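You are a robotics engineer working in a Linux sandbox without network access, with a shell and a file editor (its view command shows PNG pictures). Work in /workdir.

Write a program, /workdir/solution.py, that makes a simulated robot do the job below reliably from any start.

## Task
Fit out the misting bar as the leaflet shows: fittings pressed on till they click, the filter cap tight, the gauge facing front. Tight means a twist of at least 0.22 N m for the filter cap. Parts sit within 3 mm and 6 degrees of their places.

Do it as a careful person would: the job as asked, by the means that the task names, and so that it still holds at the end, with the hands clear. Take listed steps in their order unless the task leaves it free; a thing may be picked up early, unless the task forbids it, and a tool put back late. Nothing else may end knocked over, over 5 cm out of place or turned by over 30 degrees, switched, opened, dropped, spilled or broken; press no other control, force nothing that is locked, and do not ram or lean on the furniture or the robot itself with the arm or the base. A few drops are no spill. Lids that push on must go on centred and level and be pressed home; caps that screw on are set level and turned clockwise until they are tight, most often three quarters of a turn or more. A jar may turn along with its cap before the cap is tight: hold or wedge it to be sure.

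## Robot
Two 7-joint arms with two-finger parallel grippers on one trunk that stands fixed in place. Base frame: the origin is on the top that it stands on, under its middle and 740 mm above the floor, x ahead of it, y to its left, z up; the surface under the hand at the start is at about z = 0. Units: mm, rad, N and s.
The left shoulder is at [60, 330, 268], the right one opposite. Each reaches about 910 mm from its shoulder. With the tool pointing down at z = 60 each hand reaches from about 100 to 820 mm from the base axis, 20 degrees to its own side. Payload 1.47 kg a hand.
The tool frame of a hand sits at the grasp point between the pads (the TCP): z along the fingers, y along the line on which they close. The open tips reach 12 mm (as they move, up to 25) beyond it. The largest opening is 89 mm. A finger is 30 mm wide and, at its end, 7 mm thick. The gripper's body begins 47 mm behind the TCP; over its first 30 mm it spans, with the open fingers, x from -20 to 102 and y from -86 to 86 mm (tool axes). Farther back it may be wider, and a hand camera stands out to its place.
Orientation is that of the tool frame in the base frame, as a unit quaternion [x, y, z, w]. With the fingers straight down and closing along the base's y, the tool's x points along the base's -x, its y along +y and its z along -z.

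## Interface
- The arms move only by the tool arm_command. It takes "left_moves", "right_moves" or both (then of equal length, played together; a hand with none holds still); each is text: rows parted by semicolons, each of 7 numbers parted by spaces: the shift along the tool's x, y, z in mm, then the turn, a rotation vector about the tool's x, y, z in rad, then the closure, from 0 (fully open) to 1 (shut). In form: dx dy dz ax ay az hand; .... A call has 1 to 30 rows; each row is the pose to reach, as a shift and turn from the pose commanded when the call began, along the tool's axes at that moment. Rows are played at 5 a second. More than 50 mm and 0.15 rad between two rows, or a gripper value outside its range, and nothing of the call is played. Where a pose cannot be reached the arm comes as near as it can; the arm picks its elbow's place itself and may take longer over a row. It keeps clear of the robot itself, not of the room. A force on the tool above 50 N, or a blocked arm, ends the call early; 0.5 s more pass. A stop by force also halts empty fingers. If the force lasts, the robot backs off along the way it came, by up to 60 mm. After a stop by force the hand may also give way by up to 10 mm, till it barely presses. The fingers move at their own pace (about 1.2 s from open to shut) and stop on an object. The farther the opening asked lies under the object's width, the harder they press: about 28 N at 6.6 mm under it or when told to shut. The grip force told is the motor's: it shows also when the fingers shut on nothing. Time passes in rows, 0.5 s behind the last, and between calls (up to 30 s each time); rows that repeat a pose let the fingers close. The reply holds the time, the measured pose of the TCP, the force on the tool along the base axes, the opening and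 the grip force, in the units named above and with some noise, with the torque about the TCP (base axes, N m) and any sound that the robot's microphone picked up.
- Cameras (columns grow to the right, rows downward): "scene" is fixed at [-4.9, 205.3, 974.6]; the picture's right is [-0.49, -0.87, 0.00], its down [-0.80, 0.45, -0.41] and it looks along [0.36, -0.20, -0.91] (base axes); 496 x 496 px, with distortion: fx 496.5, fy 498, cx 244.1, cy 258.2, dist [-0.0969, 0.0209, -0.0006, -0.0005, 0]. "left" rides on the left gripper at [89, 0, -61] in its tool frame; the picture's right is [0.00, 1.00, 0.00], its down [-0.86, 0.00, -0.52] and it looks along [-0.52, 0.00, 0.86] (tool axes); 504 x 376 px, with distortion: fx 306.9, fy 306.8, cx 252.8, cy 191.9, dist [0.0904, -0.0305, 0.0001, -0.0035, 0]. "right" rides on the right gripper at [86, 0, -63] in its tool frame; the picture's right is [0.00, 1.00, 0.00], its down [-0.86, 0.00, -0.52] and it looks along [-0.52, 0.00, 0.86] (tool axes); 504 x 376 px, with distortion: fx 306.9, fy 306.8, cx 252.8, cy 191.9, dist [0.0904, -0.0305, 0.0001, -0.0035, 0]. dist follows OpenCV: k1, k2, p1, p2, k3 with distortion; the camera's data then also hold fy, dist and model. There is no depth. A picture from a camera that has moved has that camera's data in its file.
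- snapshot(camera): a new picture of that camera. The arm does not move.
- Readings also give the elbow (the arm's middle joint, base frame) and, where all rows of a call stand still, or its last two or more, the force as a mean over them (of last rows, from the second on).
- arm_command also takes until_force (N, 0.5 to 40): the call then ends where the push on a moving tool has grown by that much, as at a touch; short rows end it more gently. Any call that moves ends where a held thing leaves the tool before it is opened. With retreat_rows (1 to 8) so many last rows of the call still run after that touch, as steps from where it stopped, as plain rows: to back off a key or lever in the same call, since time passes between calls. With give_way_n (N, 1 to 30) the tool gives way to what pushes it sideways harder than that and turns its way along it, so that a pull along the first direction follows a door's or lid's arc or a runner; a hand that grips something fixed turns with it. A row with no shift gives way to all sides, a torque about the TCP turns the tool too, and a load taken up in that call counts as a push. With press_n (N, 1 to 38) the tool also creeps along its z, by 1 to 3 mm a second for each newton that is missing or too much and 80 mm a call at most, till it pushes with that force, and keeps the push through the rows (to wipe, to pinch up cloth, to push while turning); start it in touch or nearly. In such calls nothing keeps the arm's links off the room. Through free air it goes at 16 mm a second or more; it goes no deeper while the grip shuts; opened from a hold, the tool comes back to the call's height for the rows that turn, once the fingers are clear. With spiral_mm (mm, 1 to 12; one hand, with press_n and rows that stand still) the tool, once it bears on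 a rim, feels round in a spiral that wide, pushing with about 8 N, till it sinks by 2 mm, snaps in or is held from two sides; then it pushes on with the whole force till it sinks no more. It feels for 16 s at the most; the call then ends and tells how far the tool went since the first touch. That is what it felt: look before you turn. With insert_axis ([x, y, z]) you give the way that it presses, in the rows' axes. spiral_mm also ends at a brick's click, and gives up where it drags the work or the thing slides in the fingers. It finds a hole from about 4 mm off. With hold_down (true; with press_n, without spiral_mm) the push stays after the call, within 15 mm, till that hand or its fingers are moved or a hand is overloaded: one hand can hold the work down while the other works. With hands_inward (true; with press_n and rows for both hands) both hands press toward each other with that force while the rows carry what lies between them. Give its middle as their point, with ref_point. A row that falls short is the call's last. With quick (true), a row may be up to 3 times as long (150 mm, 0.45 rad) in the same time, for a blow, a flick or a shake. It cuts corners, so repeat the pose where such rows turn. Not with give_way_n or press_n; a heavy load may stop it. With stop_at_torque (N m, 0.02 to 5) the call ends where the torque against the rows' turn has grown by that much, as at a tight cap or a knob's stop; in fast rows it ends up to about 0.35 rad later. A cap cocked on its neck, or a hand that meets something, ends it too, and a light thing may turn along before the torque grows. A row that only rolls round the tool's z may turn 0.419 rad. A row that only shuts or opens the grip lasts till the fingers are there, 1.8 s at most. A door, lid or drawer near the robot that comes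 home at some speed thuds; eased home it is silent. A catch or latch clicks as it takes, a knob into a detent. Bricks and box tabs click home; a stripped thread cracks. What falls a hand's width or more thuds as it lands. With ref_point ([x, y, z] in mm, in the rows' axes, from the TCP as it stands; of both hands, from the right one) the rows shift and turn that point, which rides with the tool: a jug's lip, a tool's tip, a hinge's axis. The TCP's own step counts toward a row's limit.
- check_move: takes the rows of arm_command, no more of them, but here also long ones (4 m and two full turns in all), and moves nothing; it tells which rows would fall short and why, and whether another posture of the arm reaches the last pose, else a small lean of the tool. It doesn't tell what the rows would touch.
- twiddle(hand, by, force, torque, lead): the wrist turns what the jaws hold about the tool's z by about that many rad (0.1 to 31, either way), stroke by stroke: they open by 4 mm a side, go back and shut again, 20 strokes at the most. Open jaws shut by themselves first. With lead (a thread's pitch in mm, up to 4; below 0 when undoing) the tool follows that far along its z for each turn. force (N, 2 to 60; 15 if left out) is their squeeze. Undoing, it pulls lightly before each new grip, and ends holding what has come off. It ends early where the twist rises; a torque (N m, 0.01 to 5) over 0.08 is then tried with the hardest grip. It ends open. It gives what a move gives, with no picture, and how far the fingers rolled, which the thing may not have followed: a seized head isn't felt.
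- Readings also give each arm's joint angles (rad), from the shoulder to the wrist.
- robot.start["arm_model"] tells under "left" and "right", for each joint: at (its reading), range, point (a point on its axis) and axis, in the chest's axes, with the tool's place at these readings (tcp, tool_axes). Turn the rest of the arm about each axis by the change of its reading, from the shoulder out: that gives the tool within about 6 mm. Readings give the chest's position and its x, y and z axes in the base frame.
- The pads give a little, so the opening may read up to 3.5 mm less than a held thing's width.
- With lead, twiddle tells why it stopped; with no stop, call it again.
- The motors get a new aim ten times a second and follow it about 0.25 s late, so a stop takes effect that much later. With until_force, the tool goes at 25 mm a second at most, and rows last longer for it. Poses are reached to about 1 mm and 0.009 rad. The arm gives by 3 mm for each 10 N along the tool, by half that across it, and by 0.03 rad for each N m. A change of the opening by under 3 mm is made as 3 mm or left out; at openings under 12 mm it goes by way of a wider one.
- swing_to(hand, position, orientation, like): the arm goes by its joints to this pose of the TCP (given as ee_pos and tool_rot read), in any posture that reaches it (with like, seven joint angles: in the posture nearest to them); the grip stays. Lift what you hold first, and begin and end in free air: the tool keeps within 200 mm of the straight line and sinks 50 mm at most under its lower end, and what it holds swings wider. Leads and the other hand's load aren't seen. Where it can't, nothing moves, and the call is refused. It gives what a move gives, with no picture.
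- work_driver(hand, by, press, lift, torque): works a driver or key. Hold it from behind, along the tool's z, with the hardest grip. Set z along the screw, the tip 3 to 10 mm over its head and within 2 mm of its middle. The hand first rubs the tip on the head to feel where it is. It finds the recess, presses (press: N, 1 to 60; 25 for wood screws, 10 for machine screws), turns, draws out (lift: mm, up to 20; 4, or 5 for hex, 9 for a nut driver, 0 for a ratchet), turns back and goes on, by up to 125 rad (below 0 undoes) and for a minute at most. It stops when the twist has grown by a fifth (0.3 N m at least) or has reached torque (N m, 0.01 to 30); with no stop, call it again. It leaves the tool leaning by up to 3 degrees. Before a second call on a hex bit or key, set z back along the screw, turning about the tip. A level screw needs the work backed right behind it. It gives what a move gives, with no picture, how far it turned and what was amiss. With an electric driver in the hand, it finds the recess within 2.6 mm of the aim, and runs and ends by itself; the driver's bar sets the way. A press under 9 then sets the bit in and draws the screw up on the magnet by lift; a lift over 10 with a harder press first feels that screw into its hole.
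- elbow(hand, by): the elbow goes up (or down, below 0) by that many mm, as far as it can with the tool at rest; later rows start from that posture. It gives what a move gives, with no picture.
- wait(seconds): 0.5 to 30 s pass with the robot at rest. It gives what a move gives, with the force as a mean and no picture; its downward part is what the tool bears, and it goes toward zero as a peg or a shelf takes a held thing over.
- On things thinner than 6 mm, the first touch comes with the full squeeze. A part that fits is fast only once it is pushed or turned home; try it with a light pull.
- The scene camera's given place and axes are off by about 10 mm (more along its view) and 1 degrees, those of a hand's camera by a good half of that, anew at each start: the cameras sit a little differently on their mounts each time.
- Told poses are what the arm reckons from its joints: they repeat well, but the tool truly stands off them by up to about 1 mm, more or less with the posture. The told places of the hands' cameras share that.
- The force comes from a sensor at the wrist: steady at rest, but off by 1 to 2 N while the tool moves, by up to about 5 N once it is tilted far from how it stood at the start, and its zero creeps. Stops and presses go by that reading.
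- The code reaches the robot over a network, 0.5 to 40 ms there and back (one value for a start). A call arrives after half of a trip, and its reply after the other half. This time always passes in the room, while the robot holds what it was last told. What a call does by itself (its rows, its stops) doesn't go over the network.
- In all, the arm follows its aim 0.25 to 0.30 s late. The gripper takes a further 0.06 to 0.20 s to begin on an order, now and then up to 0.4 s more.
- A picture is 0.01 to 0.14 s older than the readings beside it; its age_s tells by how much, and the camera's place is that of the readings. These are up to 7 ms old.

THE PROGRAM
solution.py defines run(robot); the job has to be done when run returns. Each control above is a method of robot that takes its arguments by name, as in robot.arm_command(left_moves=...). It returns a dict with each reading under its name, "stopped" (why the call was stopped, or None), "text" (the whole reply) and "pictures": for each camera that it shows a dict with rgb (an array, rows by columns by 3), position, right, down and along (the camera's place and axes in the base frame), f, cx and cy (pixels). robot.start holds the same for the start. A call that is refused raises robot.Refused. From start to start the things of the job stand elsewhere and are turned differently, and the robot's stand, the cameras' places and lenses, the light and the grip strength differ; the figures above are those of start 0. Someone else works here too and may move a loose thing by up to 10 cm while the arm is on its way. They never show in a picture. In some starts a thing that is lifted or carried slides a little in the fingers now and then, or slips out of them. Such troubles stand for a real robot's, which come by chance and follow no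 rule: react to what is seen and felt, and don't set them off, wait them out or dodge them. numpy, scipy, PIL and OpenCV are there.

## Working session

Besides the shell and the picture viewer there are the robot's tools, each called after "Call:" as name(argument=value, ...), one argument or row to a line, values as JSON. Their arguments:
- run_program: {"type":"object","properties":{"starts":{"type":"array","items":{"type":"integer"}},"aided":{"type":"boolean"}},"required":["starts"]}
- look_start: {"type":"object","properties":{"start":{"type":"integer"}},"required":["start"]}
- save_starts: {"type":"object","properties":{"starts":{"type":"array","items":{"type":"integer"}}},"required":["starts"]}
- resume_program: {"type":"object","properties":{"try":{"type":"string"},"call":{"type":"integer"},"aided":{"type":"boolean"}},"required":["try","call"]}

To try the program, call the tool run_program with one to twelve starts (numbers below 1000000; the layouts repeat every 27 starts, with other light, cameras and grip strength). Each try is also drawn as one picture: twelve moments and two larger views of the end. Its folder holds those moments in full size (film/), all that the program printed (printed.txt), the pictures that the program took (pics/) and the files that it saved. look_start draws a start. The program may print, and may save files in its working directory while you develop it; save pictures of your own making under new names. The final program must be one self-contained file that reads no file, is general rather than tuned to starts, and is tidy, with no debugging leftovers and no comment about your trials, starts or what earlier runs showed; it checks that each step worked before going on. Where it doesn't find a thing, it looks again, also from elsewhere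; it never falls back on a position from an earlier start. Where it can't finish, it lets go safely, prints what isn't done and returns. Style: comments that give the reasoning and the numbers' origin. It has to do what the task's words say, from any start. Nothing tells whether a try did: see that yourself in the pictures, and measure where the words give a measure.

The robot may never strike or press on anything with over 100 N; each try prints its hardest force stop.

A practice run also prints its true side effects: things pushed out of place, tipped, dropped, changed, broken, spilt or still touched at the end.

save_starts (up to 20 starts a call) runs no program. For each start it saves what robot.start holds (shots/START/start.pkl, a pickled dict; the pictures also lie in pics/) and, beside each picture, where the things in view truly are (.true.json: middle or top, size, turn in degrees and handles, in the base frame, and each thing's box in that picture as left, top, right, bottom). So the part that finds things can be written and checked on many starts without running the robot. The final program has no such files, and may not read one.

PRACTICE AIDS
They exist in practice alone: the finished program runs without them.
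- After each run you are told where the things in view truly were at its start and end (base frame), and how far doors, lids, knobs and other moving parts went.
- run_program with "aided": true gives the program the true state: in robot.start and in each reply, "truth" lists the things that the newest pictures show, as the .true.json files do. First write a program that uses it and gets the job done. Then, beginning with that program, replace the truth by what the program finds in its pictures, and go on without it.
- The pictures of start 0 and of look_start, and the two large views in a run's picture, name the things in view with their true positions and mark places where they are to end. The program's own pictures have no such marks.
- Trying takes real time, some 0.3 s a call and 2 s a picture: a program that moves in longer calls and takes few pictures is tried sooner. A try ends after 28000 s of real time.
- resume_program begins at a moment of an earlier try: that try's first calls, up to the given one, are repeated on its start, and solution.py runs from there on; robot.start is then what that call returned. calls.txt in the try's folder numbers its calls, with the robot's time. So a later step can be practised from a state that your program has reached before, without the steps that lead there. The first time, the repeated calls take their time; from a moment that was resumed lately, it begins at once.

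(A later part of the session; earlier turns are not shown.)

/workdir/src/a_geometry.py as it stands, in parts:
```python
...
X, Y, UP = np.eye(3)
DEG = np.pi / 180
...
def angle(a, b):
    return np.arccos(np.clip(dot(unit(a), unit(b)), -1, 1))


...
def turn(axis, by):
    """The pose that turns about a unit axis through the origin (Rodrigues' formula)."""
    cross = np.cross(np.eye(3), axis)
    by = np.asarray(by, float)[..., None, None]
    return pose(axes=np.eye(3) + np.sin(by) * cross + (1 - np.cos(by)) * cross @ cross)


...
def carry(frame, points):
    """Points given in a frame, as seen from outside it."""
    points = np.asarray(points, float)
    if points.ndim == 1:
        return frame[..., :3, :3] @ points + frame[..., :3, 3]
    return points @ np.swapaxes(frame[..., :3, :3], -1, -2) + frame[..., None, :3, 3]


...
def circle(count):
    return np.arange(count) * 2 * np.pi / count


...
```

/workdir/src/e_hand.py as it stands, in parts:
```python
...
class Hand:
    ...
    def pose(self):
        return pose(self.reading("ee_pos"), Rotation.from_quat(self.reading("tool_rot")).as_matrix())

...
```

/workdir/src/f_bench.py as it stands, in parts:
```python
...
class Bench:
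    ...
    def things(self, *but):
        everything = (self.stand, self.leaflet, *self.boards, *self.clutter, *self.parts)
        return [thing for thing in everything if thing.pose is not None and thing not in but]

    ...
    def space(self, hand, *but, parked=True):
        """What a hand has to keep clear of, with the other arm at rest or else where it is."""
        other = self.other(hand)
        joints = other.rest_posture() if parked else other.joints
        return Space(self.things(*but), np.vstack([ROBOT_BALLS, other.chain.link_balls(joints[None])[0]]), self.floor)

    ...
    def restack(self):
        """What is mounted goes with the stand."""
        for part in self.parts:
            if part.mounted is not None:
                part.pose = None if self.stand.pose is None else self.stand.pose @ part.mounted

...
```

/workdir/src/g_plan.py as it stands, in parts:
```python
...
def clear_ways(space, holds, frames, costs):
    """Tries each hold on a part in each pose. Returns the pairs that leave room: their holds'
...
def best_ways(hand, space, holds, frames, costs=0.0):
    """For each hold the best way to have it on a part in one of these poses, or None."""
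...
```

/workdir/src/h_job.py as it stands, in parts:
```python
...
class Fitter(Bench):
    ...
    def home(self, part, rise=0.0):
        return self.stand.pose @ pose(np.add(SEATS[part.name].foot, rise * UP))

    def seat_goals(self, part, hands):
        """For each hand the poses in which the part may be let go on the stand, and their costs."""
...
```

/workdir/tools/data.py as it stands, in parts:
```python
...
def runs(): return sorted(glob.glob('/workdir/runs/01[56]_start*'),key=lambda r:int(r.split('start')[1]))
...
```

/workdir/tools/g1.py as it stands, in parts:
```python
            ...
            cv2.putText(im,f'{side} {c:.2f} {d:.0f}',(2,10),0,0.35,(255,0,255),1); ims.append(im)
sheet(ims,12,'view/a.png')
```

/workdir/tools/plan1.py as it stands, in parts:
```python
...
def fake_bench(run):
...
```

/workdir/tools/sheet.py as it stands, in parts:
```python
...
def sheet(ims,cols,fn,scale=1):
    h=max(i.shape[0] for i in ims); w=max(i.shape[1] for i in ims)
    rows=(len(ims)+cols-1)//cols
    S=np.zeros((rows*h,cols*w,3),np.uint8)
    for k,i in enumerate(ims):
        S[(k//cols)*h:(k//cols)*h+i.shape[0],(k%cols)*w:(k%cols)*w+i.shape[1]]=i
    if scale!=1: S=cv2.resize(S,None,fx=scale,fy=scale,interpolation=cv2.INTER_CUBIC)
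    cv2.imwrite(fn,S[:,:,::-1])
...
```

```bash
        """Takes hold of a mounted part in the one of these poses that allows most of a turn."""
        best = (-np.inf,)
        for hand in self.hands:
            joints, free = free_turns(hand, self.space(hand, part), frames @ hold.tool, hold.narrow, by)
            k = free.argmax()
            best = max(best, (free[k] + 0.3 * (hand is self.hand), Way(0, hand, hold, frames[k], joints[k], hold.narrow)), key=lambda b: b[0])
        if best[0] == -np.inf:
            raise Setback(f"no hand gets at the {part.name} from above")
        way = best[1]
        way.hand.grip(way.opening)
        self.arrive(way)
        before = self.stand.pose
        self.check_surroundings(part.middle)
        tool = self.stand.pose @ inverse(before) @ way.frame @ hold.tool
        way.hand.lower(raised(tool, 25))
        way.hand.lower(tool, 4)
        way.hand.grip(0)
        if abs(way.hand.gap - hold.width) > 4:
            raise Setback(f"the fingers did not close on the {part.name}")

    def free_turn(self, part, gap, by):
        hand = self.hand
        return np.sign(by) * max(free_turns(hand, self.space(hand, part), hand.pose[None], gap, by, hand.joints[None])[1][0], 0)

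    def roll(self, by, sink=0.0, pace=0.12, **options):
        """Turns the downward hand about the vertical, by `pace` rad a row."""
        rows = int(abs(by) / pace) + 1
        return self.hand.play(np.outer(np.arange(1, rows + 1) / rows, [0, 0, sink, 0, 0, -by]), **options)

    def screw_on(self, cap):
        """Turns the cap down stroke by stroke till the twist rises, then degree by degree."""
        hold, hand = cap.holds[0], self.hand
        if hand.part is not cap:
            self.grip_from_above(cap, hold, self.stand.pose @ cap.mounted @ turn(UP, ANY_YAW), STROKE)
        hand, hand.part = self.hand, None
        start, stroke = hand.pose, self.free_turn(cap, hold.narrow, STROKE)
        lowest = (self.home(cap, -1) @ hold.tool)[2, 3]
        slack, twist_now, turned = hand.torque, 0.0, 0.0
        hand.shift(-2.5 * UP)  # a light push lets the thread take
        while twist_now < TIGHT and turned < 5.5 * 2 * np.pi and stroke < -20 * DEG:
            sink = min(-stroke / (2 * np.pi) * PITCH, max(hand.pose[2, 3] - lowest, 0))
            if self.roll(stroke, sink, stop_at_torque=0.25):
                # A stop springs back a little, so the twist is read at rest.
                for _ in range(14):
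                    hand.play([[0, 0, 0, 0, 0, 1 * DEG]] * 3)
                    twist_now = max(twist_now, hand.torque - slack)
                    if twist_now > TIGHT:
                        break
            turned += angle(start[:3, 0], hand.pose[:3, 0])
            if twist_now > 0.27:  # tight enough, even if a weak grip slips before TIGHT
                break
            hand.grip(hold.narrow)
            self.roll(angle(start[:3, 0], hand.pose[:3, 0]), pace=0.4)
            hand.glide(pose((*start[:2, 3], hand.pose[2, 3]), start[:3, :3]))
            slack = hand.torque
            hand.grip(0)
        self.let_go(hold.narrow)
        tool = self.touch_top(cap)
        above = self.hand.pose[2, 3] - tool[2, 3]
        self.leave()
        cap.mounted = pose(np.add(SEATS["cap"].foot, above * UP))
        if twist_now < 0.27 or above > 2.5:
            raise Setback(f"the cap is not tight: {twist_now:.2f} N m, {above:.1f} mm above home")

    def read_dial(self, gauge):
        """Fits the gauge's yaw in its socket, with the side that shows the needle as its face."""
        across = gauge.pose[:3, 1]
        views = self.look_with_either(carry(gauge.pose, DIAL[:3, 3]), 190, 2, dislike=lambda sights: 8 * np.maximum(0.6 - np.abs(sights @ across), 0))
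        others = self.things(gauge)
        frames = [fit(views, gauge.shape, gauge.pose @ turn(UP, by * DEG), np.array([1, 1, 2, 0.01, 0.01, 0.3]), others) for by in (0, -25, 25)]
        frame = max(frames, key=lambda frame: agreement(views, gauge.shape, frame, others)[0])
        votes = []
        for view in views:
            sign = 1 if (view.eye - frame[:3, 3]) @ frame[:3, 1] < 0 else -1
            face = frame @ turn(UP, np.pi * (sign < 0)) @ DIAL @ pose(10 * UP)
            if unit(view.eye - face[:3, 3]) @ face[:3, 2] > 0.33:
                # The needle is at least 19 % darker than the dial; the plain back varies by 2 %.
                votes.append(sign * (needle_contrast(view, face) - 0.07))
        if not votes or agreement(views, gauge.shape, frame, others)[0] < 0.24:
            raise Setback("the gauge's dial can't be made out")
        yaw = heading(inverse(self.stand.pose)[:3, :3] @ frame[:3, 0] * np.sign(sum(votes)))
        gauge.mounted = pose(gauge.mounted[:3, 3]) @ turn(UP, yaw)
        self.restack()
        return yaw

    def face_front(self, gauge):
        """Turns the gauge, still loose in its socket. Flat pads on its faces square it exactly."""
        hold = Hold(pose(UP * (56 + tip_reach(20))) @ FINGERS_DOWN, 20, 34, 34, 0)
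        for attempt in range(5):
            yaw = self.read_dial(gauge)
            if abs(yaw) < 4 * DEG and attempt:
                return
            self.grip_from_above(gauge, hold, gauge.pose @ turn(UP, gauge.turns), -yaw)
            off = (heading(inverse(self.stand.pose)[:3, :3] @ self.hand.pose[:3, 0]) - yaw + np.pi / 2) % np.pi - np.pi / 2
            by = self.free_turn(gauge, hold.narrow, -yaw - off)
            self.roll(by, stop_at_torque=0.2)
            gauge.mounted = pose(gauge.mounted[:3, 3]) @ turn(UP, yaw + off + by)
            self.restack()
            self.let_go(hold.narrow)
        raise Setback("the gauge does not turn to the front")

    # ---- Setbacks

    def catch_up(self, things, hand=None):
        for thing in things:
            self.find(thing, thing.middle if thing.pose is not None else None)
        if hand:
            self.park(self.other(hand))
            self.hand = hand

    def recover(self, part, trouble):
        """Gets the hand empty and clear, and finds out where the part now is."""
        hand = self.hand
        last = None if part.pose is None else part.middle
        if hand.part is not None and hand.gap > 3:
            self.leave()
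            self.lay_down(hand.origin @ turn(UP, hand.part.turns))
            return
        if hand.part is not None:
            last, hand.part = hand.pose[:3, 3], None
        if hand.opening == 0 and hand.gap > 3:
            hand.grip(hand.gap + 8)
        hand.shift(10 * UP)
        self.leave()
        self.catch_up([thing for thing in getattr(trouble, "things", []) if thing is not part])
        if not self.seated(part):
            self.find(part, last)

    def seated(self, part):
        """Looks whether a part is in its seat, loose or home."""
        seat = SEATS[part.name]
        part.pose, part.mounted = None, None
        views = self.look_with_either(self.home(part, 20)[:3, 3], 260, 2)
        if not self.still_there(views, self.stand, SLID * [1, 1, 1, 1, 1, 0.15]):
            self.catch_up([self.stand])
        others = self.things()
        yaws = circle(12)[:6] if part.name == "gauge" else seat.yaws[:1]
        frames = [fit(views, part.shape, self.home(part, rise) @ turn(UP, yaw), np.array([1, 1, 4, 0.02, 0.02, 0.3]), others) for rise in (1, 9) for yaw in yaws]
        frame = max(frames, key=lambda frame: agreement(views, part.shape, frame, others)[0])
        local = inverse(self.stand.pose) @ frame
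        if agreement(views, part.shape, frame, others)[0] > 0.35 and local[2, 3] < seat.foot[2] + seat.mouth - 3:
            part.mounted = pose((*seat.foot[:2], local[2, 3])) @ turn(UP, heading(local[:3, 0]))
            self.restack()
        return part.mounted is not None

    def fit_out(self, part):
        """Mounts a part and makes it fast, taking up the work again after each setback."""
        self.link.sounds.clear()
        for _ in range(6):
            try:
                if part.pose is None:
                    self.find(part)
                if part.mounted is None:
                    self.mount(part)
                if part.name == "gauge":
                    self.face_front(part)
                if part.name == "cap":
                    self.screw_on(part)
                else:
                    self.press(part)
                part.mounted[2, 3] = SEATS[part.name].foot[2]
                self.restack()
                return True
            except Lost as trouble:
                print(f"{part.name}: {trouble}")
                break
            except (Setback, self.robot.Refused) as trouble:
                print(f"{part.name}: {trouble}")
                try:
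                    self.recover(part, trouble)
                except (Setback, self.robot.Refused) as trouble:
                    print(f"{part.name}: {trouble}")
        return False

    def work(self):
        """Does the job; returns the names of the parts that are not made fast."""
        for part in self.parts:
            part.holds = holds_on(part) if part.name != "cap" else [Hold(pose(UP * (7 + tip_reach(48.4))) @ FINGERS_DOWN, 48.4, 57, 63, 0)]
        self.catch_up(self.survey())
        parts, undone = {part.name: part for part in self.parts}, []
        for name in SEATS:
            if NEEDS.get(name) in undone or not self.fit_out(parts[name]):
                undone.append(name)
        for hand in self.hands:
            self.park(hand)
        return undone


def run(robot):
    undone = Fitter(robot).work()
    print("Not done: " + ", ".join(undone) if undone else "The misting bar is fitted out.")
EOF
python3 - <<'EOF'
s=open('/workdir/src/b_kit.py').read()
s=s.replace('''def riser_profile''','''RISERS = {"green": 126, "yellow": 101, "red": 76}


def riser_profile''',1).replace('''for c, tall in (("green", 126), ("yellow", 101), ("red", 76))]''','for c, tall in RISERS.items()]').replace('''for c in ("green", "yellow", "red")]''','for c in RISERS]')
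open('/workdir/src/b_kit.py','w').write(s)
s=open('/workdir/src/e_hand.py').read()
s=s.replace('''    def play(self''','''    @property
    def torque(self):
        """About the vertical."""
        return self.reading("wrist_torque")[2]

    @property
    def foot_height(self):
        """The height of the lowest point of what it holds."""
        return np.inf if self.part is None else carry(self.pose @ self.grasp, self.part.shape.corners)[:, 2].min()

    def play(self''')
s=s.replace('''that part's pose in the tool frame
''','''that part's pose in the tool frame
        self.hold, self.origin = None, None  # how it holds it, and where it took it from
''')
open('/workdir/src/e_hand.py','w').write(s)
s=open('/workdir/src/g_plan.py').read()
s=s.replace('''def free_turns(hand, space, starts, gap, by):''','''def free_turns(hand, space, starts, gap, by, joints=None):''')
s=s.replace('''    joints, strain = hand.chain.postures(starts, space, HOVER)
    angles''','''    joints, strain = hand.chain.postures(starts, space, HOVER) if joints is None else (joints, 0)
    angles''')
open('/workdir/src/g_plan.py','w').write(s)
s=open('/workdir/src/c_vision.py').read()
s=s.replace('''def choose_rack''','''def locate_in_hand(view, part, frame):
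    """A held part's pose, and whether it was seen. It can only have slid or swivelled along
    the pads; where it hasn't, the pose it was taken in is better than one picture's."""
    axes, pad = view.tool[:3, :3], carry(view.tool, (0, 0, 18))

    def rated(start, shift, tilt):
        found = fit([view], part.shape, start, np.array([shift, 0.3, shift, 0.005, tilt, 0.005]), axes=axes)
        return found, agreement([view], part.shape, found)[0]

    kept, score = rated(frame, 0.5, 0.01)
    x, z, tilt = grid(np.arange(-12, 13, 3), np.arange(-12, 13, 3), np.arange(-40, 41, 10) * DEG)
    starts = about(pad, np.hstack([np.outer(x, axes[:, 0]) + np.outer(z, axes[:, 2]), np.outer(tilt, axes[:, 1])])) @ frame
    starts = [frame, *starts[np.argsort(-colour_score([view], part, starts))[:5]]]
    slid, slid_score = max((rated(start, 4, 0.15) for start in starts), key=lambda r: r[1])
    return slid if slid_score > score + 0.1 else kept, max(score, slid_score) > 0.2


def choose_rack''')
open('/workdir/src/c_vision.py','w').write(s)
EOF
cat > tools/plan1.py <<'EOF'
exec(open('/workdir/tools/dev.py').read())
class FakeRobot:
    Refused=Exception
    def __init__(s,n): s.start=pickle.load(open(f'/workdir/shots/{n}/start.pkl','rb'))
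def fake_bench(run):
    n=int(run.split('start')[1]); b=Fitter(FakeRobot(n)); L,T=load(run); LAB=pickle.load(open(run+'/label.pkl','rb'))
    b.stand,b.boards,b.leaflet,_=furniture(T); b.floor=0
    for x,p in zip(b.boards,LAB['boards']): x.pose=p
    for p in b.parts:
        p.pose=LAB[p.name]
        p.holds = holds_on(p) if p.name != "cap" else [Hold(pose(UP * (7 + tip_reach(48.4))) @ FINGERS_DOWN, 48.4, 57, 63, 0)]
        if p.pose[2,2]<.9: p.pose=raised(p.pose,-hovering(p,p.pose,Space(b.things(p))))
    return b
def desc(w):
    t=w.frame@w.hold.tool
    return f"{w.hand.side[0]} c{w.cost:.1f} phi{angle(w.hold.tool[:3,2],-UP)/DEG:.0f} lean{angle(t[:3,2],-UP)/DEG:.0f}{'u' if t[2,0]>0 else 'd'} w{w.hold.width:.0f} o{w.opening:.0f} h{w.hold.cost:.1f}"
if __name__=='__main__':
  for run in runs()[int(sys.argv[1])::2]:
    b=fake_bench(run); P={p.name:p for p in b.parts}; print(run[-8:],b.stand.pose[:2,3],round(heading(b.stand.pose[:3,0])/DEG))
    for n in SEATS:
        p=P[n]; t0=time.time(); w=best_move(b,p,p.pose,b.seat_goals(p,b.hands)); 
        if w: out=desc(w); b.hand=w.hand
        else:
            try: m,w,f=b.rearrange(p); out='RELAY '+m.name+' '+desc(w)+str(f[0,:3,3])
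            except Setback as e: out='FAIL '+str(e)
        t1=time.time()
        p.mounted=pose(SEATS[n].foot); b.restack()
        try: pr=desc(b.best_way_on(p,pressing_holds(p.shape.corners[:,2].max()),b.home(p)@turn(UP,ANY_YAW)))[:17]
        except Setback as e: pr='FAIL press'
        print(f'   {n:14}{t1-t0:.1f}s',out,'| press',pr,flush=True)
EOF
tools/par.sh tools/plan1.py
```

```text
5_start1 [268.   6.] -22
   green riser   1.5s l c1.7 phi30 lean30u w13 o34 h1.1 | press l c0.0 phi0 lean0
   yellow riser  1.6s l c1.4 phi30 lean30u w13 o34 h1.0 | press l c0.0 phi0 lean0
   red riser     0.1s l c3.8 phi60 lean37d w17 o34 h2.0 | press l c0.0 phi0 lean0
   green nozzle  0.8s l c4.5 phi75 lean17u w18 o31 h1.4 | press l c0.0 phi0 lean0
   yellow nozzle 1.5s l c4.5 phi60 lean30d w18 o31 h2.1 | press l c0.0 phi0 lean0
   red nozzle    0.3s r c3.5 phi75 lean15d w18 o31 h1.4 | press r c0.0 phi0 lean0
   stopper       8.2s RELAY stopper r c5.2 phi75 lean29u w11 o34 h2.2[ 260.  -481.5   10.3] | press r c0.0 phi0 lean0
   screen        3.5s l c2.1 phi0 lean0u w24 o37 h1.2 | press l c0.0 phi0 lean0
   cap           0.7s r c6.1 phi0 lean1d w48 o63 h0.0 | press r c0.6 phi0 lean0
   coupling      0.3s r c3.2 phi45 lean45u w26 o39 h1.4 | press r c0.0 phi0 lean0
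   tap           0.1s r c2.4 phi15 lean18u w29 o42 h1.1 | press r c0.5 phi0 lean0
   gauge         0.3s r c4.9 phi75 lean20d w42 o55 h2.4 | press r c0.0 phi0 lean0
6_start6 [235. -12.] -3
   green riser   1.2s l c1.7 phi30 lean30u w13 o34 h1.1 | press l c0.0 phi0 lean0
   yellow riser  1.6s l c1.4 phi30 lean30u w13 o34 h1.0 | press l c0.0 phi0 lean0
   red riser     0.1s l c3.9 phi45 lean48u w13 o34 h1.7 | press l c0.0 phi0 lean0
   green nozzle  2.0s RELAY green nozzle r c3.2 phi90 lean30d w32 o38 h1.8[200.  114.    9.1] | press l c0.0 phi0 lean0
   yellow nozzle 0.3s r c3.9 phi60 lean32d w18 o31 h1.6 | press r c0.0 phi0 lean0
   red nozzle    0.9s l c5.1 phi60 lean67u w18 o31 h1.7 | press l c0.0 phi0 lean0
   stopper       5.0s RELAY stopper l c1.8 phi90 lean11u w11 o34 h1.8[ 200.  -158.5   10.3] | press FAIL press
   screen        6.1s RELAY screen r c1.9 phi90 lean1d w24 o37 h1.1[ 455. -525.   12.] | press l c0.0 phi0 lean0
   cap           0.7s r c5.7 phi0 lean1u w48 o63 h0.0 | press r c0.6 phi0 lean0
   coupling      2.6s r c4.6 phi45 lean45u w26 o32 h1.4 | press r c0.8 phi10 lean
   tap           0.2s r c2.8 phi30 lean7d w29 o42 h1.5 | press r c0.7 phi20 lean
   gauge         0.8s r c1.1 phi15 lean14u w20 o33 h1.0 | press r c0.0 phi0 lean0
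6_start8 [233.   7.] 169
   green riser   1.7s l c1.7 phi30 lean30u w13 o34 h1.1 | press l c0.0 phi0 lean0
   yellow riser  1.7s r c1.6 phi30 lean30u w13 o34 h1.0 | press r c0.0 phi0 lean0
   red riser     12.9s RELAY red riser r c5.8 phi90 lean4u w21 o34 h3.0[ 230.   -537.98   10.99] | press r c0.0 phi0 lean0
   green nozzle  5.4s RELAY green nozzle r c2.4 phi90 lean0u w32 o45 h1.6[ 245.  -516.     9.1] | press r c0.0 phi0 lean0
   yellow nozzle 1.0s l c4.3 phi30 lean61u w18 o31 h1.5 | press l c0.0 phi0 lean0
   red nozzle    0.5s r c3.2 phi15 lean54u w17 o31 h1.6 | press r c0.0 phi0 lean0
   stopper       9.2s RELAY stopper r c5.9 phi90 lean17u w11 o34 h2.2[ 260.  -481.5   10.3] | press r c0.0 phi0 lean0
   screen        3.3s l c2.2 phi0 lean1u w24 o37 h1.2 | press l c0.0 phi10 lean
   cap           0.7s l c2.4 phi0 lean2u w48 o63 h0.0 | press l c0.7 phi0 lean0
   coupling      0.1s l c3.2 phi60 lean29d w26 o39 h1.3 | press l c0.0 phi0 lean0
   tap           0.3s r c1.4 phi15 lean15u w29 o42 h1.1 | press r c0.5 phi0 lean0
   gauge         0.6s r c1.2 phi15 lean15u w20 o33 h1.0 | press r c0.0 phi0 lean0
_start10 [253.  31.] -24
   green riser   1.7s l c1.7 phi30 lean30u w13 o34 h1.1 | press l c0.0 phi0 lean0
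   yellow riser  1.7s l c1.4 phi30 lean30u w13 o34 h1.0 | press l c0.0 phi0 lean0
   red riser     0.1s r c3.2 phi45 lean47u w13 o34 h1.7 | press r c0.0 phi0 lean0
   green nozzle  0.3s l c3.9 phi60 lean32d w18 o31 h1.6 | press l c0.0 phi0 lean0
   yellow nozzle 1.8s l c5.1 phi90 lean23u w18 o24 h1.5 | press l c0.0 phi0 lean0
   red nozzle    0.8s r c4.0 phi75 lean16u w18 o31 h1.4 | press r c0.0 phi0 lean0
   stopper       6.1s RELAY stopper l c2.1 phi90 lean8u w11 o34 h1.8[ 200.  -128.5   10.3] | press r c0.0 phi0 lean0
   screen        2.0s l c2.1 phi0 lean0u w24 o37 h1.2 | press l c0.0 phi0 lean0
   cap           0.7s l c1.9 phi0 lean1u w48 o63 h0.0 | press l c0.6 phi0 lean0
   coupling      31.0s FAIL the coupling can't be got hold of | press l c0.0 phi10 lean
   tap           0.4s l c1.6 phi15 lean14d w29 o42 h1.1 | press l c0.5 phi0 lean0
   gauge         0.1s r c4.0 phi60 lean49u w42 o55 h1.7 | press r c0.0 phi0 lean0
_start13 [259. -73.] 5
   green riser   1.3s l c1.7 phi30 lean30u w13 o34 h1.1 | press l c0.0 phi0 lean0
   yellow riser  1.6s l c1.4 phi30 lean30u w13 o34 h1.0 | press l c0.0 phi0 lean0
   red riser     1.3s r c6.2 phi90 lean3d w17 o27 h2.5 | press r c0.0 phi0 lean0
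   green nozzle  0.2s r c3.2 phi75 lean14d w18 o31 h1.2 | press r c0.0 phi0 lean0
   yellow nozzle 0.3s r c3.6 phi75 lean16d w18 o31 h1.4 | press r c0.0 phi0 lean0
   red nozzle    0.3s l c3.8 phi75 lean40d w18 o31 h1.2 | press l c0.0 phi0 lean0
   stopper       8.4s RELAY stopper r c2.3 phi75 lean22d w11 o34 h1.7[186.92  71.92  10.3 ] | press l c0.1 phi0 lean0
   screen        5.9s r c4.6 phi45 lean44u w24 o37 h2.1 | press r c0.0 phi10 lean
   cap           0.7s r c5.3 phi0 lean2u w48 o63 h0.0 | press r c0.6 phi10 lean
   coupling      29.5s RELAY tap r c4.9 phi45 lean17d w29 o42 h2.1[200.  77.  17.] | press r c0.2 phi20 lean
   tap           0.5s r c7.2 phi30 lean2d w29 o35 h2.8 | press r c0.9 phi20 lean
   gauge         0.2s r c4.4 phi30 lean63u w42 o55 h1.9 | press r c0.0 phi0 lean0
_start19 [279. 243.] -91
   green riser   1.1s l c1.7 phi30 lean30u w13 o34 h1.1 | press l c0.0 phi10 lean
   yellow riser  1.5s l c1.4 phi30 lean29u w13 o34 h1.0 | press l c0.0 phi10 lean
   red riser     2.1s RELAY red riser l c3.9 phi75 lean18d w21 o27 h2.7[ 305.   -327.98   10.99] | press l c0.0 phi10 lean
   green nozzle  1.4s l c5.7 phi90 lean38u w18 o24 h1.5 | press l c0.0 phi10 lean
   yellow nozzle 0.3s l c3.6 phi30 lean64u w18 o31 h1.5 | press l c0.0 phi10 lean
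   red nozzle    0.2s l c3.3 phi75 lean13d w18 o31 h1.2 | press l c0.0 phi0 lean0
   stopper       2.2s l c6.2 phi90 lean6d w15 o34 h2.7 | press l c0.1 phi20 lean
   screen        4.1s r c1.9 phi0 lean2u w24 o37 h1.3 | press r c0.0 phi0 lean0
   cap           0.7s r c2.1 phi0 lean1u w48 o63 h0.0 | press r c0.6 phi0 lean0
   coupling      0.7s l c3.8 phi30 lean60u w26 o32 h1.3 | press r c0.5 phi10 lean
   tap           1.3s r c4.0 phi30 lean30u w29 o42 h2.2 | press r c0.5 phi0 lean0
   gauge         0.1s l c3.8 phi45 lean35d w42 o48 h1.9 | press l c0.1 phi20 lean
_start22 [273. 276.] 179
   green riser   1.0s l c1.7 phi30 lean30u w13 o34 h1.1 | press l c0.0 phi10 lean
   yellow riser  1.2s l c2.3 phi30 lean30u w13 o34 h1.3 | press l c0.1 phi20 lean
   red riser     2.3s RELAY red riser r c3.9 phi75 lean27u w11 o27 h2.4[200.    62.02  10.99] | press r c0.4 phi0 lean0
   green nozzle  32.4s FAIL the green nozzle can't be got hold of | press l c0.0 phi0 lean0
   yellow nozzle 1.3s r c5.1 phi75 lean17u w18 o24 h1.7 | press r c0.0 phi0 lean0
   red nozzle    0.6s l c3.3 phi60 lean29u w17 o31 h1.6 | press r c0.4 phi0 lean0
   stopper       6.5s RELAY stopper l c2.8 phi90 lean10d w37 o50 h1.9[200.  118.5  10.3] | press l c0.0 phi0 lean0
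   screen        2.9s r c2.0 phi0 lean1u w24 o37 h1.3 | press r c0.0 phi0 lean0
   cap           0.8s r c2.8 phi0 lean1u w48 o63 h0.0 | press r c0.6 phi0 lean0
   coupling      1.4s l c2.1 phi15 lean15u w26 o39 h1.5 | press l c0.0 phi0 lean0
   tap           0.4s l c1.4 phi15 lean15d w29 o42 h1.1 | press l c0.6 phi20 lean
   gauge         1.2s r c2.4 phi15 lean15d w20 o33 h1.3 | press FAIL press
6_start3 [270.  61.] 168
   green riser   1.7s l c1.7 phi30 lean30u w13 o34 h1.1 | press l c0.0 phi0 lean0
   yellow riser  1.5s l c1.4 phi30 lean30u w13 o34 h1.0 | press l c0.0 phi0 lean0
   red riser     0.3s l c4.7 phi45 lean47u w13 o34 h2.5 | press l c0.0 phi10 lean
   green nozzle  0.4s r c4.1 phi90 lean0d w18 o31 h1.1 | press r c0.0 phi0 lean0
   yellow nozzle 2.7s r c5.8 phi90 lean2u w18 o31 h1.3 | press r c0.0 phi0 lean0
   red nozzle    0.4s r c4.0 phi75 lean17d w18 o31 h1.4 | press r c0.0 phi0 lean0
   stopper       5.1s RELAY stopper l c2.5 phi90 lean9u w37 o50 h1.9[ 200.  -113.5   10.3] | press r c0.0 phi0 lean0
   screen        1.8s r c2.2 phi0 lean1u w24 o37 h1.2 | press r c0.0 phi0 lean0
   cap           0.7s l c2.4 phi0 lean2u w48 o63 h0.0 | press l c0.6 phi10 lean
   coupling      29.6s FAIL the coupling can't be got hold of | press l c0.0 phi0 lean0
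   tap           0.4s r c1.4 phi15 lean16u w29 o42 h1.1 | press r c0.5 phi0 lean0
   gauge         0.2s r c3.5 phi45 lean38u w42 o48 h1.9 | press r c0.0 phi0 lean0
6_start7 [244. -13.] 37
   green riser   1.2s l c1.7 phi30 lean31u w13 o34 h1.1 | press l c0.0 phi0 lean0
   yellow riser  1.6s l c1.4 phi30 lean30u w13 o34 h1.0 | press l c0.0 phi0 lean0
   red riser     0.1s l c4.2 phi45 lean48u w13 o34 h1.7 | press l c0.0 phi0 lean0
   green nozzle  0.2s r c3.5 phi75 lean14d w18 o31 h1.2 | press r c0.0 phi0 lean0
   yellow nozzle 0.6s r c3.9 phi75 lean15d w18 o24 h1.3 | press r c0.0 phi0 lean0
   red nozzle    0.7s l c4.0 phi60 lean32u w18 o31 h1.6 | press l c0.0 phi0 lean0
   stopper       5.3s RELAY stopper l c2.0 phi90 lean11u w11 o34 h1.8[ 380.  -128.5   10.3] | press l c0.1 phi20 lean
   screen        1.5s l c1.7 phi0 lean1d w24 o37 h1.3 | press l c0.0 phi0 lean0
   cap           2.4s FAIL the cap can't be got hold of | press l c0.6 phi0 lean0
   coupling      0.5s l c3.1 phi45 lean44d w26 o39 h1.4 | press l c0.0 phi0 lean0
   tap           0.1s l c1.5 phi15 lean17d w29 o42 h1.1 | press l c0.5 phi0 lean0
   gauge         0.3s r c3.6 phi45 lean39d w42 o48 h2.1 | press r c0.0 phi0 lean0
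6_start9 [ 252. -143.] 29
   green riser   1.5s r c1.6 phi30 lean30u w13 o34 h1.1 | press r c0.0 phi10 lean
   yellow riser  1.9s r c1.4 phi30 lean30u w13 o34 h1.0 | press r c0.0 phi10 lean
   red riser     0.4s l c4.1 phi75 lean18u w17 o34 h2.1 | press l c0.0 phi0 lean0
   green nozzle  1.1s r c3.6 phi60 lean10d w17 o24 h1.4 | press r c0.0 phi10 lean
   yellow nozzle 2.7s r c4.6 phi45 lean45u w18 o24 h2.3 | press r c0.0 phi0 lean0
   red nozzle    0.5s r c3.2 phi45 lean43u w18 o31 h1.7 | press r c0.0 phi0 lean0
   stopper       5.1s RELAY stopper r c2.5 phi90 lean10u w37 o50 h1.9[215.   -8.5  10.3] | press l c0.6 phi0 lean0
   screen        2.8s r c2.1 phi15 lean14u w24 o37 h1.3 | press r c0.0 phi10 lean
   cap           0.8s r c4.3 phi0 lean2u w48 o63 h0.0 | press r c0.7 phi20 lean
   coupling      0.2s l c3.4 phi30 lean57u w26 o39 h1.3 | press l c0.0 phi10 lean
   tap           0.3s l c1.5 phi15 lean17u w29 o42 h1.1 | press l c0.5 phi0 lean0
   gauge         0.1s r c3.3 phi45 lean57u w20 o33 h1.0 | press r c0.0 phi0 lean0
_start12 [271. -19.] -87
   green riser   1.4s l c1.7 phi30 lean30u w13 o34 h1.1 | press l c0.0 phi0 lean0
   yellow riser  1.7s l c1.4 phi30 lean30u w13 o34 h1.0 | press l c0.0 phi0 lean0
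   red riser     0.1s r c3.2 phi45 lean47u w13 o34 h1.7 | press r c0.0 phi0 lean0
   green nozzle  1.8s l c5.3 phi90 lean21d w18 o24 h1.5 | press l c0.0 phi0 lean0
   yellow nozzle 1.8s r c4.6 phi90 lean0d w18 o31 h1.1 | press r c0.0 phi0 lean0
   red nozzle    2.2s RELAY red nozzle r c4.9 phi90 lean47d w18 o24 h2.5[290.  264.   17.6] | press r c0.0 phi0 lean0
   stopper       9.7s RELAY stopper r c4.9 phi75 lean40u w11 o27 h2.2[ 335.  -481.5   10.3] | press r c0.0 phi0 lean0
   screen        7.6s l c5.2 phi30 lean58u w24 o37 h2.4 | press l c0.0 phi0 lean0
   cap           0.8s l c2.5 phi0 lean2u w48 o63 h0.0 | press l c0.6 phi0 lean0
   coupling      0.4s r c3.3 phi30 lean47u w26 o32 h1.3 | press r c0.0 phi0 lean0
   tap           0.2s r c1.4 phi15 lean15u w29 o42 h1.1 | press r c0.5 phi0 lean0
   gauge         1.1s r c5.9 phi75 lean38d w42 o55 h2.3 | press r c0.0 phi10 lean
_start16 [ 265. -121.] 90
   green riser   1.6s r c1.7 phi30 lean30u w13 o34 h1.1 | press r c0.1 phi10 lean
   yellow riser  1.9s r c1.4 phi30 lean30u w13 o34 h1.0 | press r c0.0 phi10 lean
   red riser     15.2s RELAY red riser r c3.0 phi90 lean22u w11 o34 h2.3[ 410.   -117.98   10.99] | press r c0.0 phi0 lean0
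   green nozzle  0.5s r c3.8 phi45 lean45u w18 o31 h1.7 | press r c0.0 phi10 lean
   yellow nozzle 0.4s r c4.0 phi75 lean15d w18 o31 h1.4 | press r c0.0 phi10 lean
   red nozzle    0.3s r c3.4 phi75 lean15d w18 o31 h1.4 | press r c0.0 phi0 lean0
   stopper       3.3s RELAY stopper l c3.7 phi75 lean22u w21 o34 h2.3[ 410.  -218.5   10.3] | press l c0.4 phi0 lean0
   screen        0.8s r c3.7 phi30 lean63u w24 o37 h1.6 | press r c0.0 phi0 lean0
   cap           0.8s r c2.9 phi0 lean1u w48 o63 h0.0 | press r c0.6 phi0 lean0
   coupling      1.3s r c3.9 phi75 lean15d w26 o32 h1.2 | press r c0.1 phi20 lean
   tap           0.5s r c1.3 phi15 lean14d w29 o42 h1.1 | press r c0.6 phi20 lean
   gauge         21.6s FAIL the gauge can't be got hold of | press r c0.0 phi0 lean0
_start20 [271.  36.] 151
   green riser   1.4s l c1.7 phi30 lean30u w13 o34 h1.1 | press l c0.0 phi0 lean0
   yellow riser  1.7s l c1.4 phi30 lean30u w13 o34 h1.0 | press l c0.0 phi0 lean0
   red riser     2.7s RELAY red riser l c5.0 phi60 lean47u w11 o34 h2.5[230.   452.02  10.99] | press l c0.0 phi10 lean
   green nozzle  26.7s RELAY coupling l c2.8 phi75 lean33u w26 o39 h1.7[455.   463.69  17.81] | press l c0.0 phi0 lean0
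   yellow nozzle 0.3s r c3.6 phi30 lean62u w18 o31 h1.6 | press r c0.0 phi0 lean0
   red nozzle    1.3s r c1.2 phi15 lean15u w18 o31 h0.9 | press r c0.0 phi0 lean0
   stopper       5.1s RELAY stopper r c4.8 phi75 lean23d w11 o34 h1.7[ 200.  -481.5   10.3] | press r c0.0 phi0 lean0
   screen        2.9s l c1.9 phi0 lean1u w24 o37 h1.3 | press l c0.0 phi10 lean
   cap           0.7s l c1.7 phi0 lean1u w48 o63 h0.0 | press l c0.6 phi10 lean
   coupling      0.8s l c4.3 phi60 lean33d w20 o32 h2.2 | press l c0.0 phi0 lean0
   tap           0.3s r c1.3 phi15 lean13u w29 o42 h1.1 | press r c0.5 phi0 lean0
   gauge         0.8s r c1.2 phi15 lean15u w20 o33 h1.0 | press r c0.0 phi0 lean0
_start24 [272. -11.] -93
   green riser   1.5s l c1.7 phi30 lean30u w13 o34 h1.1 | press l c0.0 phi0 lean0
   yellow riser  1.6s l c1.4 phi30 lean30u w13 o34 h1.0 | press l c0.0 phi0 lean0
   red riser     0.7s r c5.2 phi60 lean33u w17 o34 h2.7 | press r c0.0 phi0 lean0
   green nozzle  2.8s l c5.2 phi45 lean47u w18 o31 h1.6 | press l c0.0 phi0 lean0
   yellow nozzle 0.4s r c3.5 phi75 lean16d w18 o31 h1.4 | press r c0.0 phi0 lean0
   red nozzle    0.5s r c3.5 phi30 lean63u w18 o31 h1.6 | press r c0.0 phi0 lean0
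   stopper       28.9s FAIL the stopper can't be got hold of | press r c0.0 phi0 lean0
   screen        4.1s l c2.1 phi0 lean1u w24 o37 h1.2 | press l c0.0 phi0 lean0
   cap           0.8s r c3.5 phi0 lean1u w48 o63 h0.0 | press r c0.6 phi0 lean0
   coupling      1.8s r c4.2 phi60 lean30d w26 o39 h1.7 | press r c0.0 phi0 lean0
   tap           0.3s r c1.2 phi15 lean14u w29 o42 h1.1 | press r c0.5 phi0 lean0
   gauge         0.8s r c1.3 phi15 lean16u w20 o33 h1.0 | press r c0.0 phi10 lean
```

```bash
cd /workdir && cat > tools/plan2.py <<'EOF'
__name__='x'
exec(open('/workdir/tools/plan1.py').read())
def stages(n,name):
    run=[r for r in runs() if r.endswith('start%s'%n)][0]
    b=fake_bench(run); P={p.name:p for p in b.parts}
    for k in SEATS:
        if k==name: break
        P[k].mounted=pose(SEATS[k].foot)
    b.restack(); p=P[name]
    print('==',n,name,'foot',p.pose[:3,3],'axis',p.pose[:3,2],'seat',b.home(p)[:3,3])
    H=p.holds; phi=np.array([-1 if abs(h.tool[2,1])>.9 else round(angle(h.tool[:3,2],-UP)/DEG) for h in H])
    sp=b.space(b.hands[0],p); goals=b.seat_goals(p,b.hands)
    for f in np.unique(phi):
        hs=[h for h,x in zip(H,phi) if x==f]
        a=np.zeros(len(hs),bool); a[clear_ways(sp,hs,p.pose@turn(UP,p.turns),0.)[0]]=True
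        hs=[h for h,x in zip(hs,a) if x]
        if not hs: print('  phi',f,'no pick'); continue
        c=np.zeros(len(hs),bool); c[clear_ways(sp,hs,goals[b.hands[0]][0],0.)[0]]=True
        out=''
        for h in b.hands:
            t=np.array([w is not None for w in best_ways(h,b.space(h,p),hs,p.pose@turn(UP,p.turns))]); u=np.array([w is not None for w in best_ways(h,b.space(h,p),hs,*goals[h])])
            out+=f' | {h.side} take {t.sum()} put {u.sum()} both {(t&u).sum()}'
        print('  phi',f,'pick clear',len(hs),'widths',{round(h.width) for h in hs},'put clear',c.sum(),{round(h.width) for h,x in zip(hs,c) if x},out)
    return b,p
def topview(b,centre,size=260,fn=None):
    s=600/size; im=np.full((600,600,3),255,np.uint8)
    def px(P): return np.int32(np.stack([300-(P[...,1]-centre[1])*s,300-(P[...,0]-centre[0])*s],-1))
    col={'red':(220,30,30),'yellow':(220,200,0),'green':(30,160,30),'blue':(30,60,220),'white':(200,200,200),'brass':(180,140,50),'wood':(240,220,180),'rack':(170,120,80),'black':(0,0,0)}
    ps=[(carry(t.pose,q.corners),q.colour) for t in b.things() for q in t.shape.pieces]
    for P,c in sorted(ps,key=lambda x:x[0][:,2].max()):
        h=cv2.convexHull(px(P)); cv2.fillConvexPoly(im,h,col.get(c,(150,150,150))); cv2.polylines(im,[h],True,(0,0,0))
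    for y in (330,-330): cv2.circle(im,tuple(px(np.array([60,y]))),int(78*s),(255,0,255))
    return im
if len(sys.argv)>1:
  ims=[]
  for a in sys.argv[1:]:
    n,name=a.split(':'); b,p=stages(n,name); im=topview(b,p.middle); cv2.putText(im,a,(5,25),0,.8,(255,0,255),2); ims.append(im)
  sheet(ims,3,'view/a.png',0.7)
EOF
python3 tools/plan2.py 3:stopper 3:coupling 10:coupling "22:green nozzle" 7:cap 16:gauge 24:stopper 13:coupling "20:green nozzle"
```

```text
== 3 stopper foot [ 215.55 -391.54   21.95] axis [ 0.75  0.64 -0.16] seat [379.89   0.84  37.2 ]
  phi -1 pick clear 10 widths {37} put clear 0 set()  | left take 6 put 0 both 0 | right take 0 put 0 both 0
  phi 0 no pick
  phi 15 no pick
  phi 30 no pick
  phi 45 pick clear 2 widths {12, 21} put clear 0 set()  | left take 2 put 0 both 0 | right take 2 put 0 both 0
  phi 60 pick clear 17 widths {11, 12, 21} put clear 0 set()  | left take 17 put 0 both 0 | right take 17 put 0 both 0
  phi 75 pick clear 48 widths {11, 21} put clear 0 set()  | left take 48 put 0 both 0 | right take 36 put 0 both 0
  phi 90 pick clear 50 widths {11, 21} put clear 1 {21}  | left take 28 put 0 both 0 | right take 6 put 0 both 0
== 3 coupling foot [156.54 313.76  13.2 ] axis [0.38 0.93 0.01] seat [394.86  71.26  44.  ]
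  phi -1 pick clear 2 widths {54} put clear 0 set()  | left take 0 put 0 both 0 | right take 2 put 0 both 0
  phi 0 no pick
  phi 15 no pick
  phi 30 no pick
  phi 45 no pick
  phi 60 no pick
  phi 75 no pick
  phi 90 no pick
== 10 coupling foot [417.82 263.6   21.7 ] axis [-0.07 -1.    0.  ] seat [128.73  46.92  44.  ]
  phi -1 pick clear 14 widths {54} put clear 0 set()  | left take 7 put 0 both 0 | right take 14 put 0 both 0
  phi 0 no pick
  phi 15 no pick
  phi 30 no pick
  phi 45 no pick
  phi 60 no pick
  phi 75 no pick
  phi 90 no pick
== 22 green nozzle foot [134.35 459.41   9.02] axis [-0.01 -1.   -0.01] seat [322.36 239.13 154.  ]
  phi -1 pick clear 3 widths {32} put clear 0 set()  | left take 0 put 0 both 0 | right take 0 put 0 both 0
  phi 0 no pick
  phi 15 no pick
  phi 30 no pick
  phi 45 no pick
  phi 60 no pick
  phi 75 no pick
  phi 90 pick clear 18 widths {18} put clear 0 set()  | left take 0 put 0 both 0 | right take 0 put 0 both 0
== 7 cap foot [ 293.14 -360.11    8.77] axis [0.01 0.01 1.  ] seat [285.63 -26.71  63.  ]
  phi 0 pick clear 1 widths {48} put clear 1 {48}  | left take 0 put 1 both 0 | right take 0 put 1 both 0
== 16 gauge foot [ 441.39 -391.64   28.9 ] axis [-0.29 -0.96 -0.03] seat [301.  -21.   37.2]
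  phi -1 pick clear 38 widths {72} put clear 0 set()  | left take 0 put 0 both 0 | right take 12 put 0 both 0
  phi 0 no pick
  phi 15 no pick
  phi 30 no pick
  phi 45 no pick
  phi 60 no pick
  phi 75 no pick
  phi 90 no pick
== 24 stopper foot [ 237.44 -340.63   23.18] axis [-0.88 -0.44 -0.2 ] seat [314.23 106.95  37.2 ]
  phi -1 no pick
  phi 0 no pick
  phi 15 no pick
  phi 30 no pick
  phi 45 no pick
  phi 60 no pick
  phi 75 pick clear 14 widths {11, 21} put clear 0 set()  | left take 0 put 0 both 0 | right take 0 put 0 both 0
  phi 90 pick clear 12 widths {11} put clear 0 set()  | left take 1 put 0 both 0 | right take 0 put 0 both 0
== 13 coupling foot [171.48 383.13  13.19] axis [-0.26 -0.97  0.03] seat [ 142.59 -119.32   44.  ]
  phi -1 pick clear 4 widths {54} put clear 0 set()  | left take 0 put 0 both 0 | right take 1 put 0 both 0
  phi 0 no pick
  phi 15 no pick
  phi 30 no pick
  phi 45 no pick
  phi 60 no pick
  phi 75 no pick
  phi 90 no pick
== 20 green nozzle foot [438.97 287.96  10.24] axis [ 0.21  0.98 -0.05] seat [297.28 -19.73 154.  ]
  phi -1 no pick
  phi 0 no pick
  phi 15 no pick
  phi 30 no pick
  phi 45 no pick
  phi 60 no pick
  phi 75 no pick
  phi 90 no pick
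```

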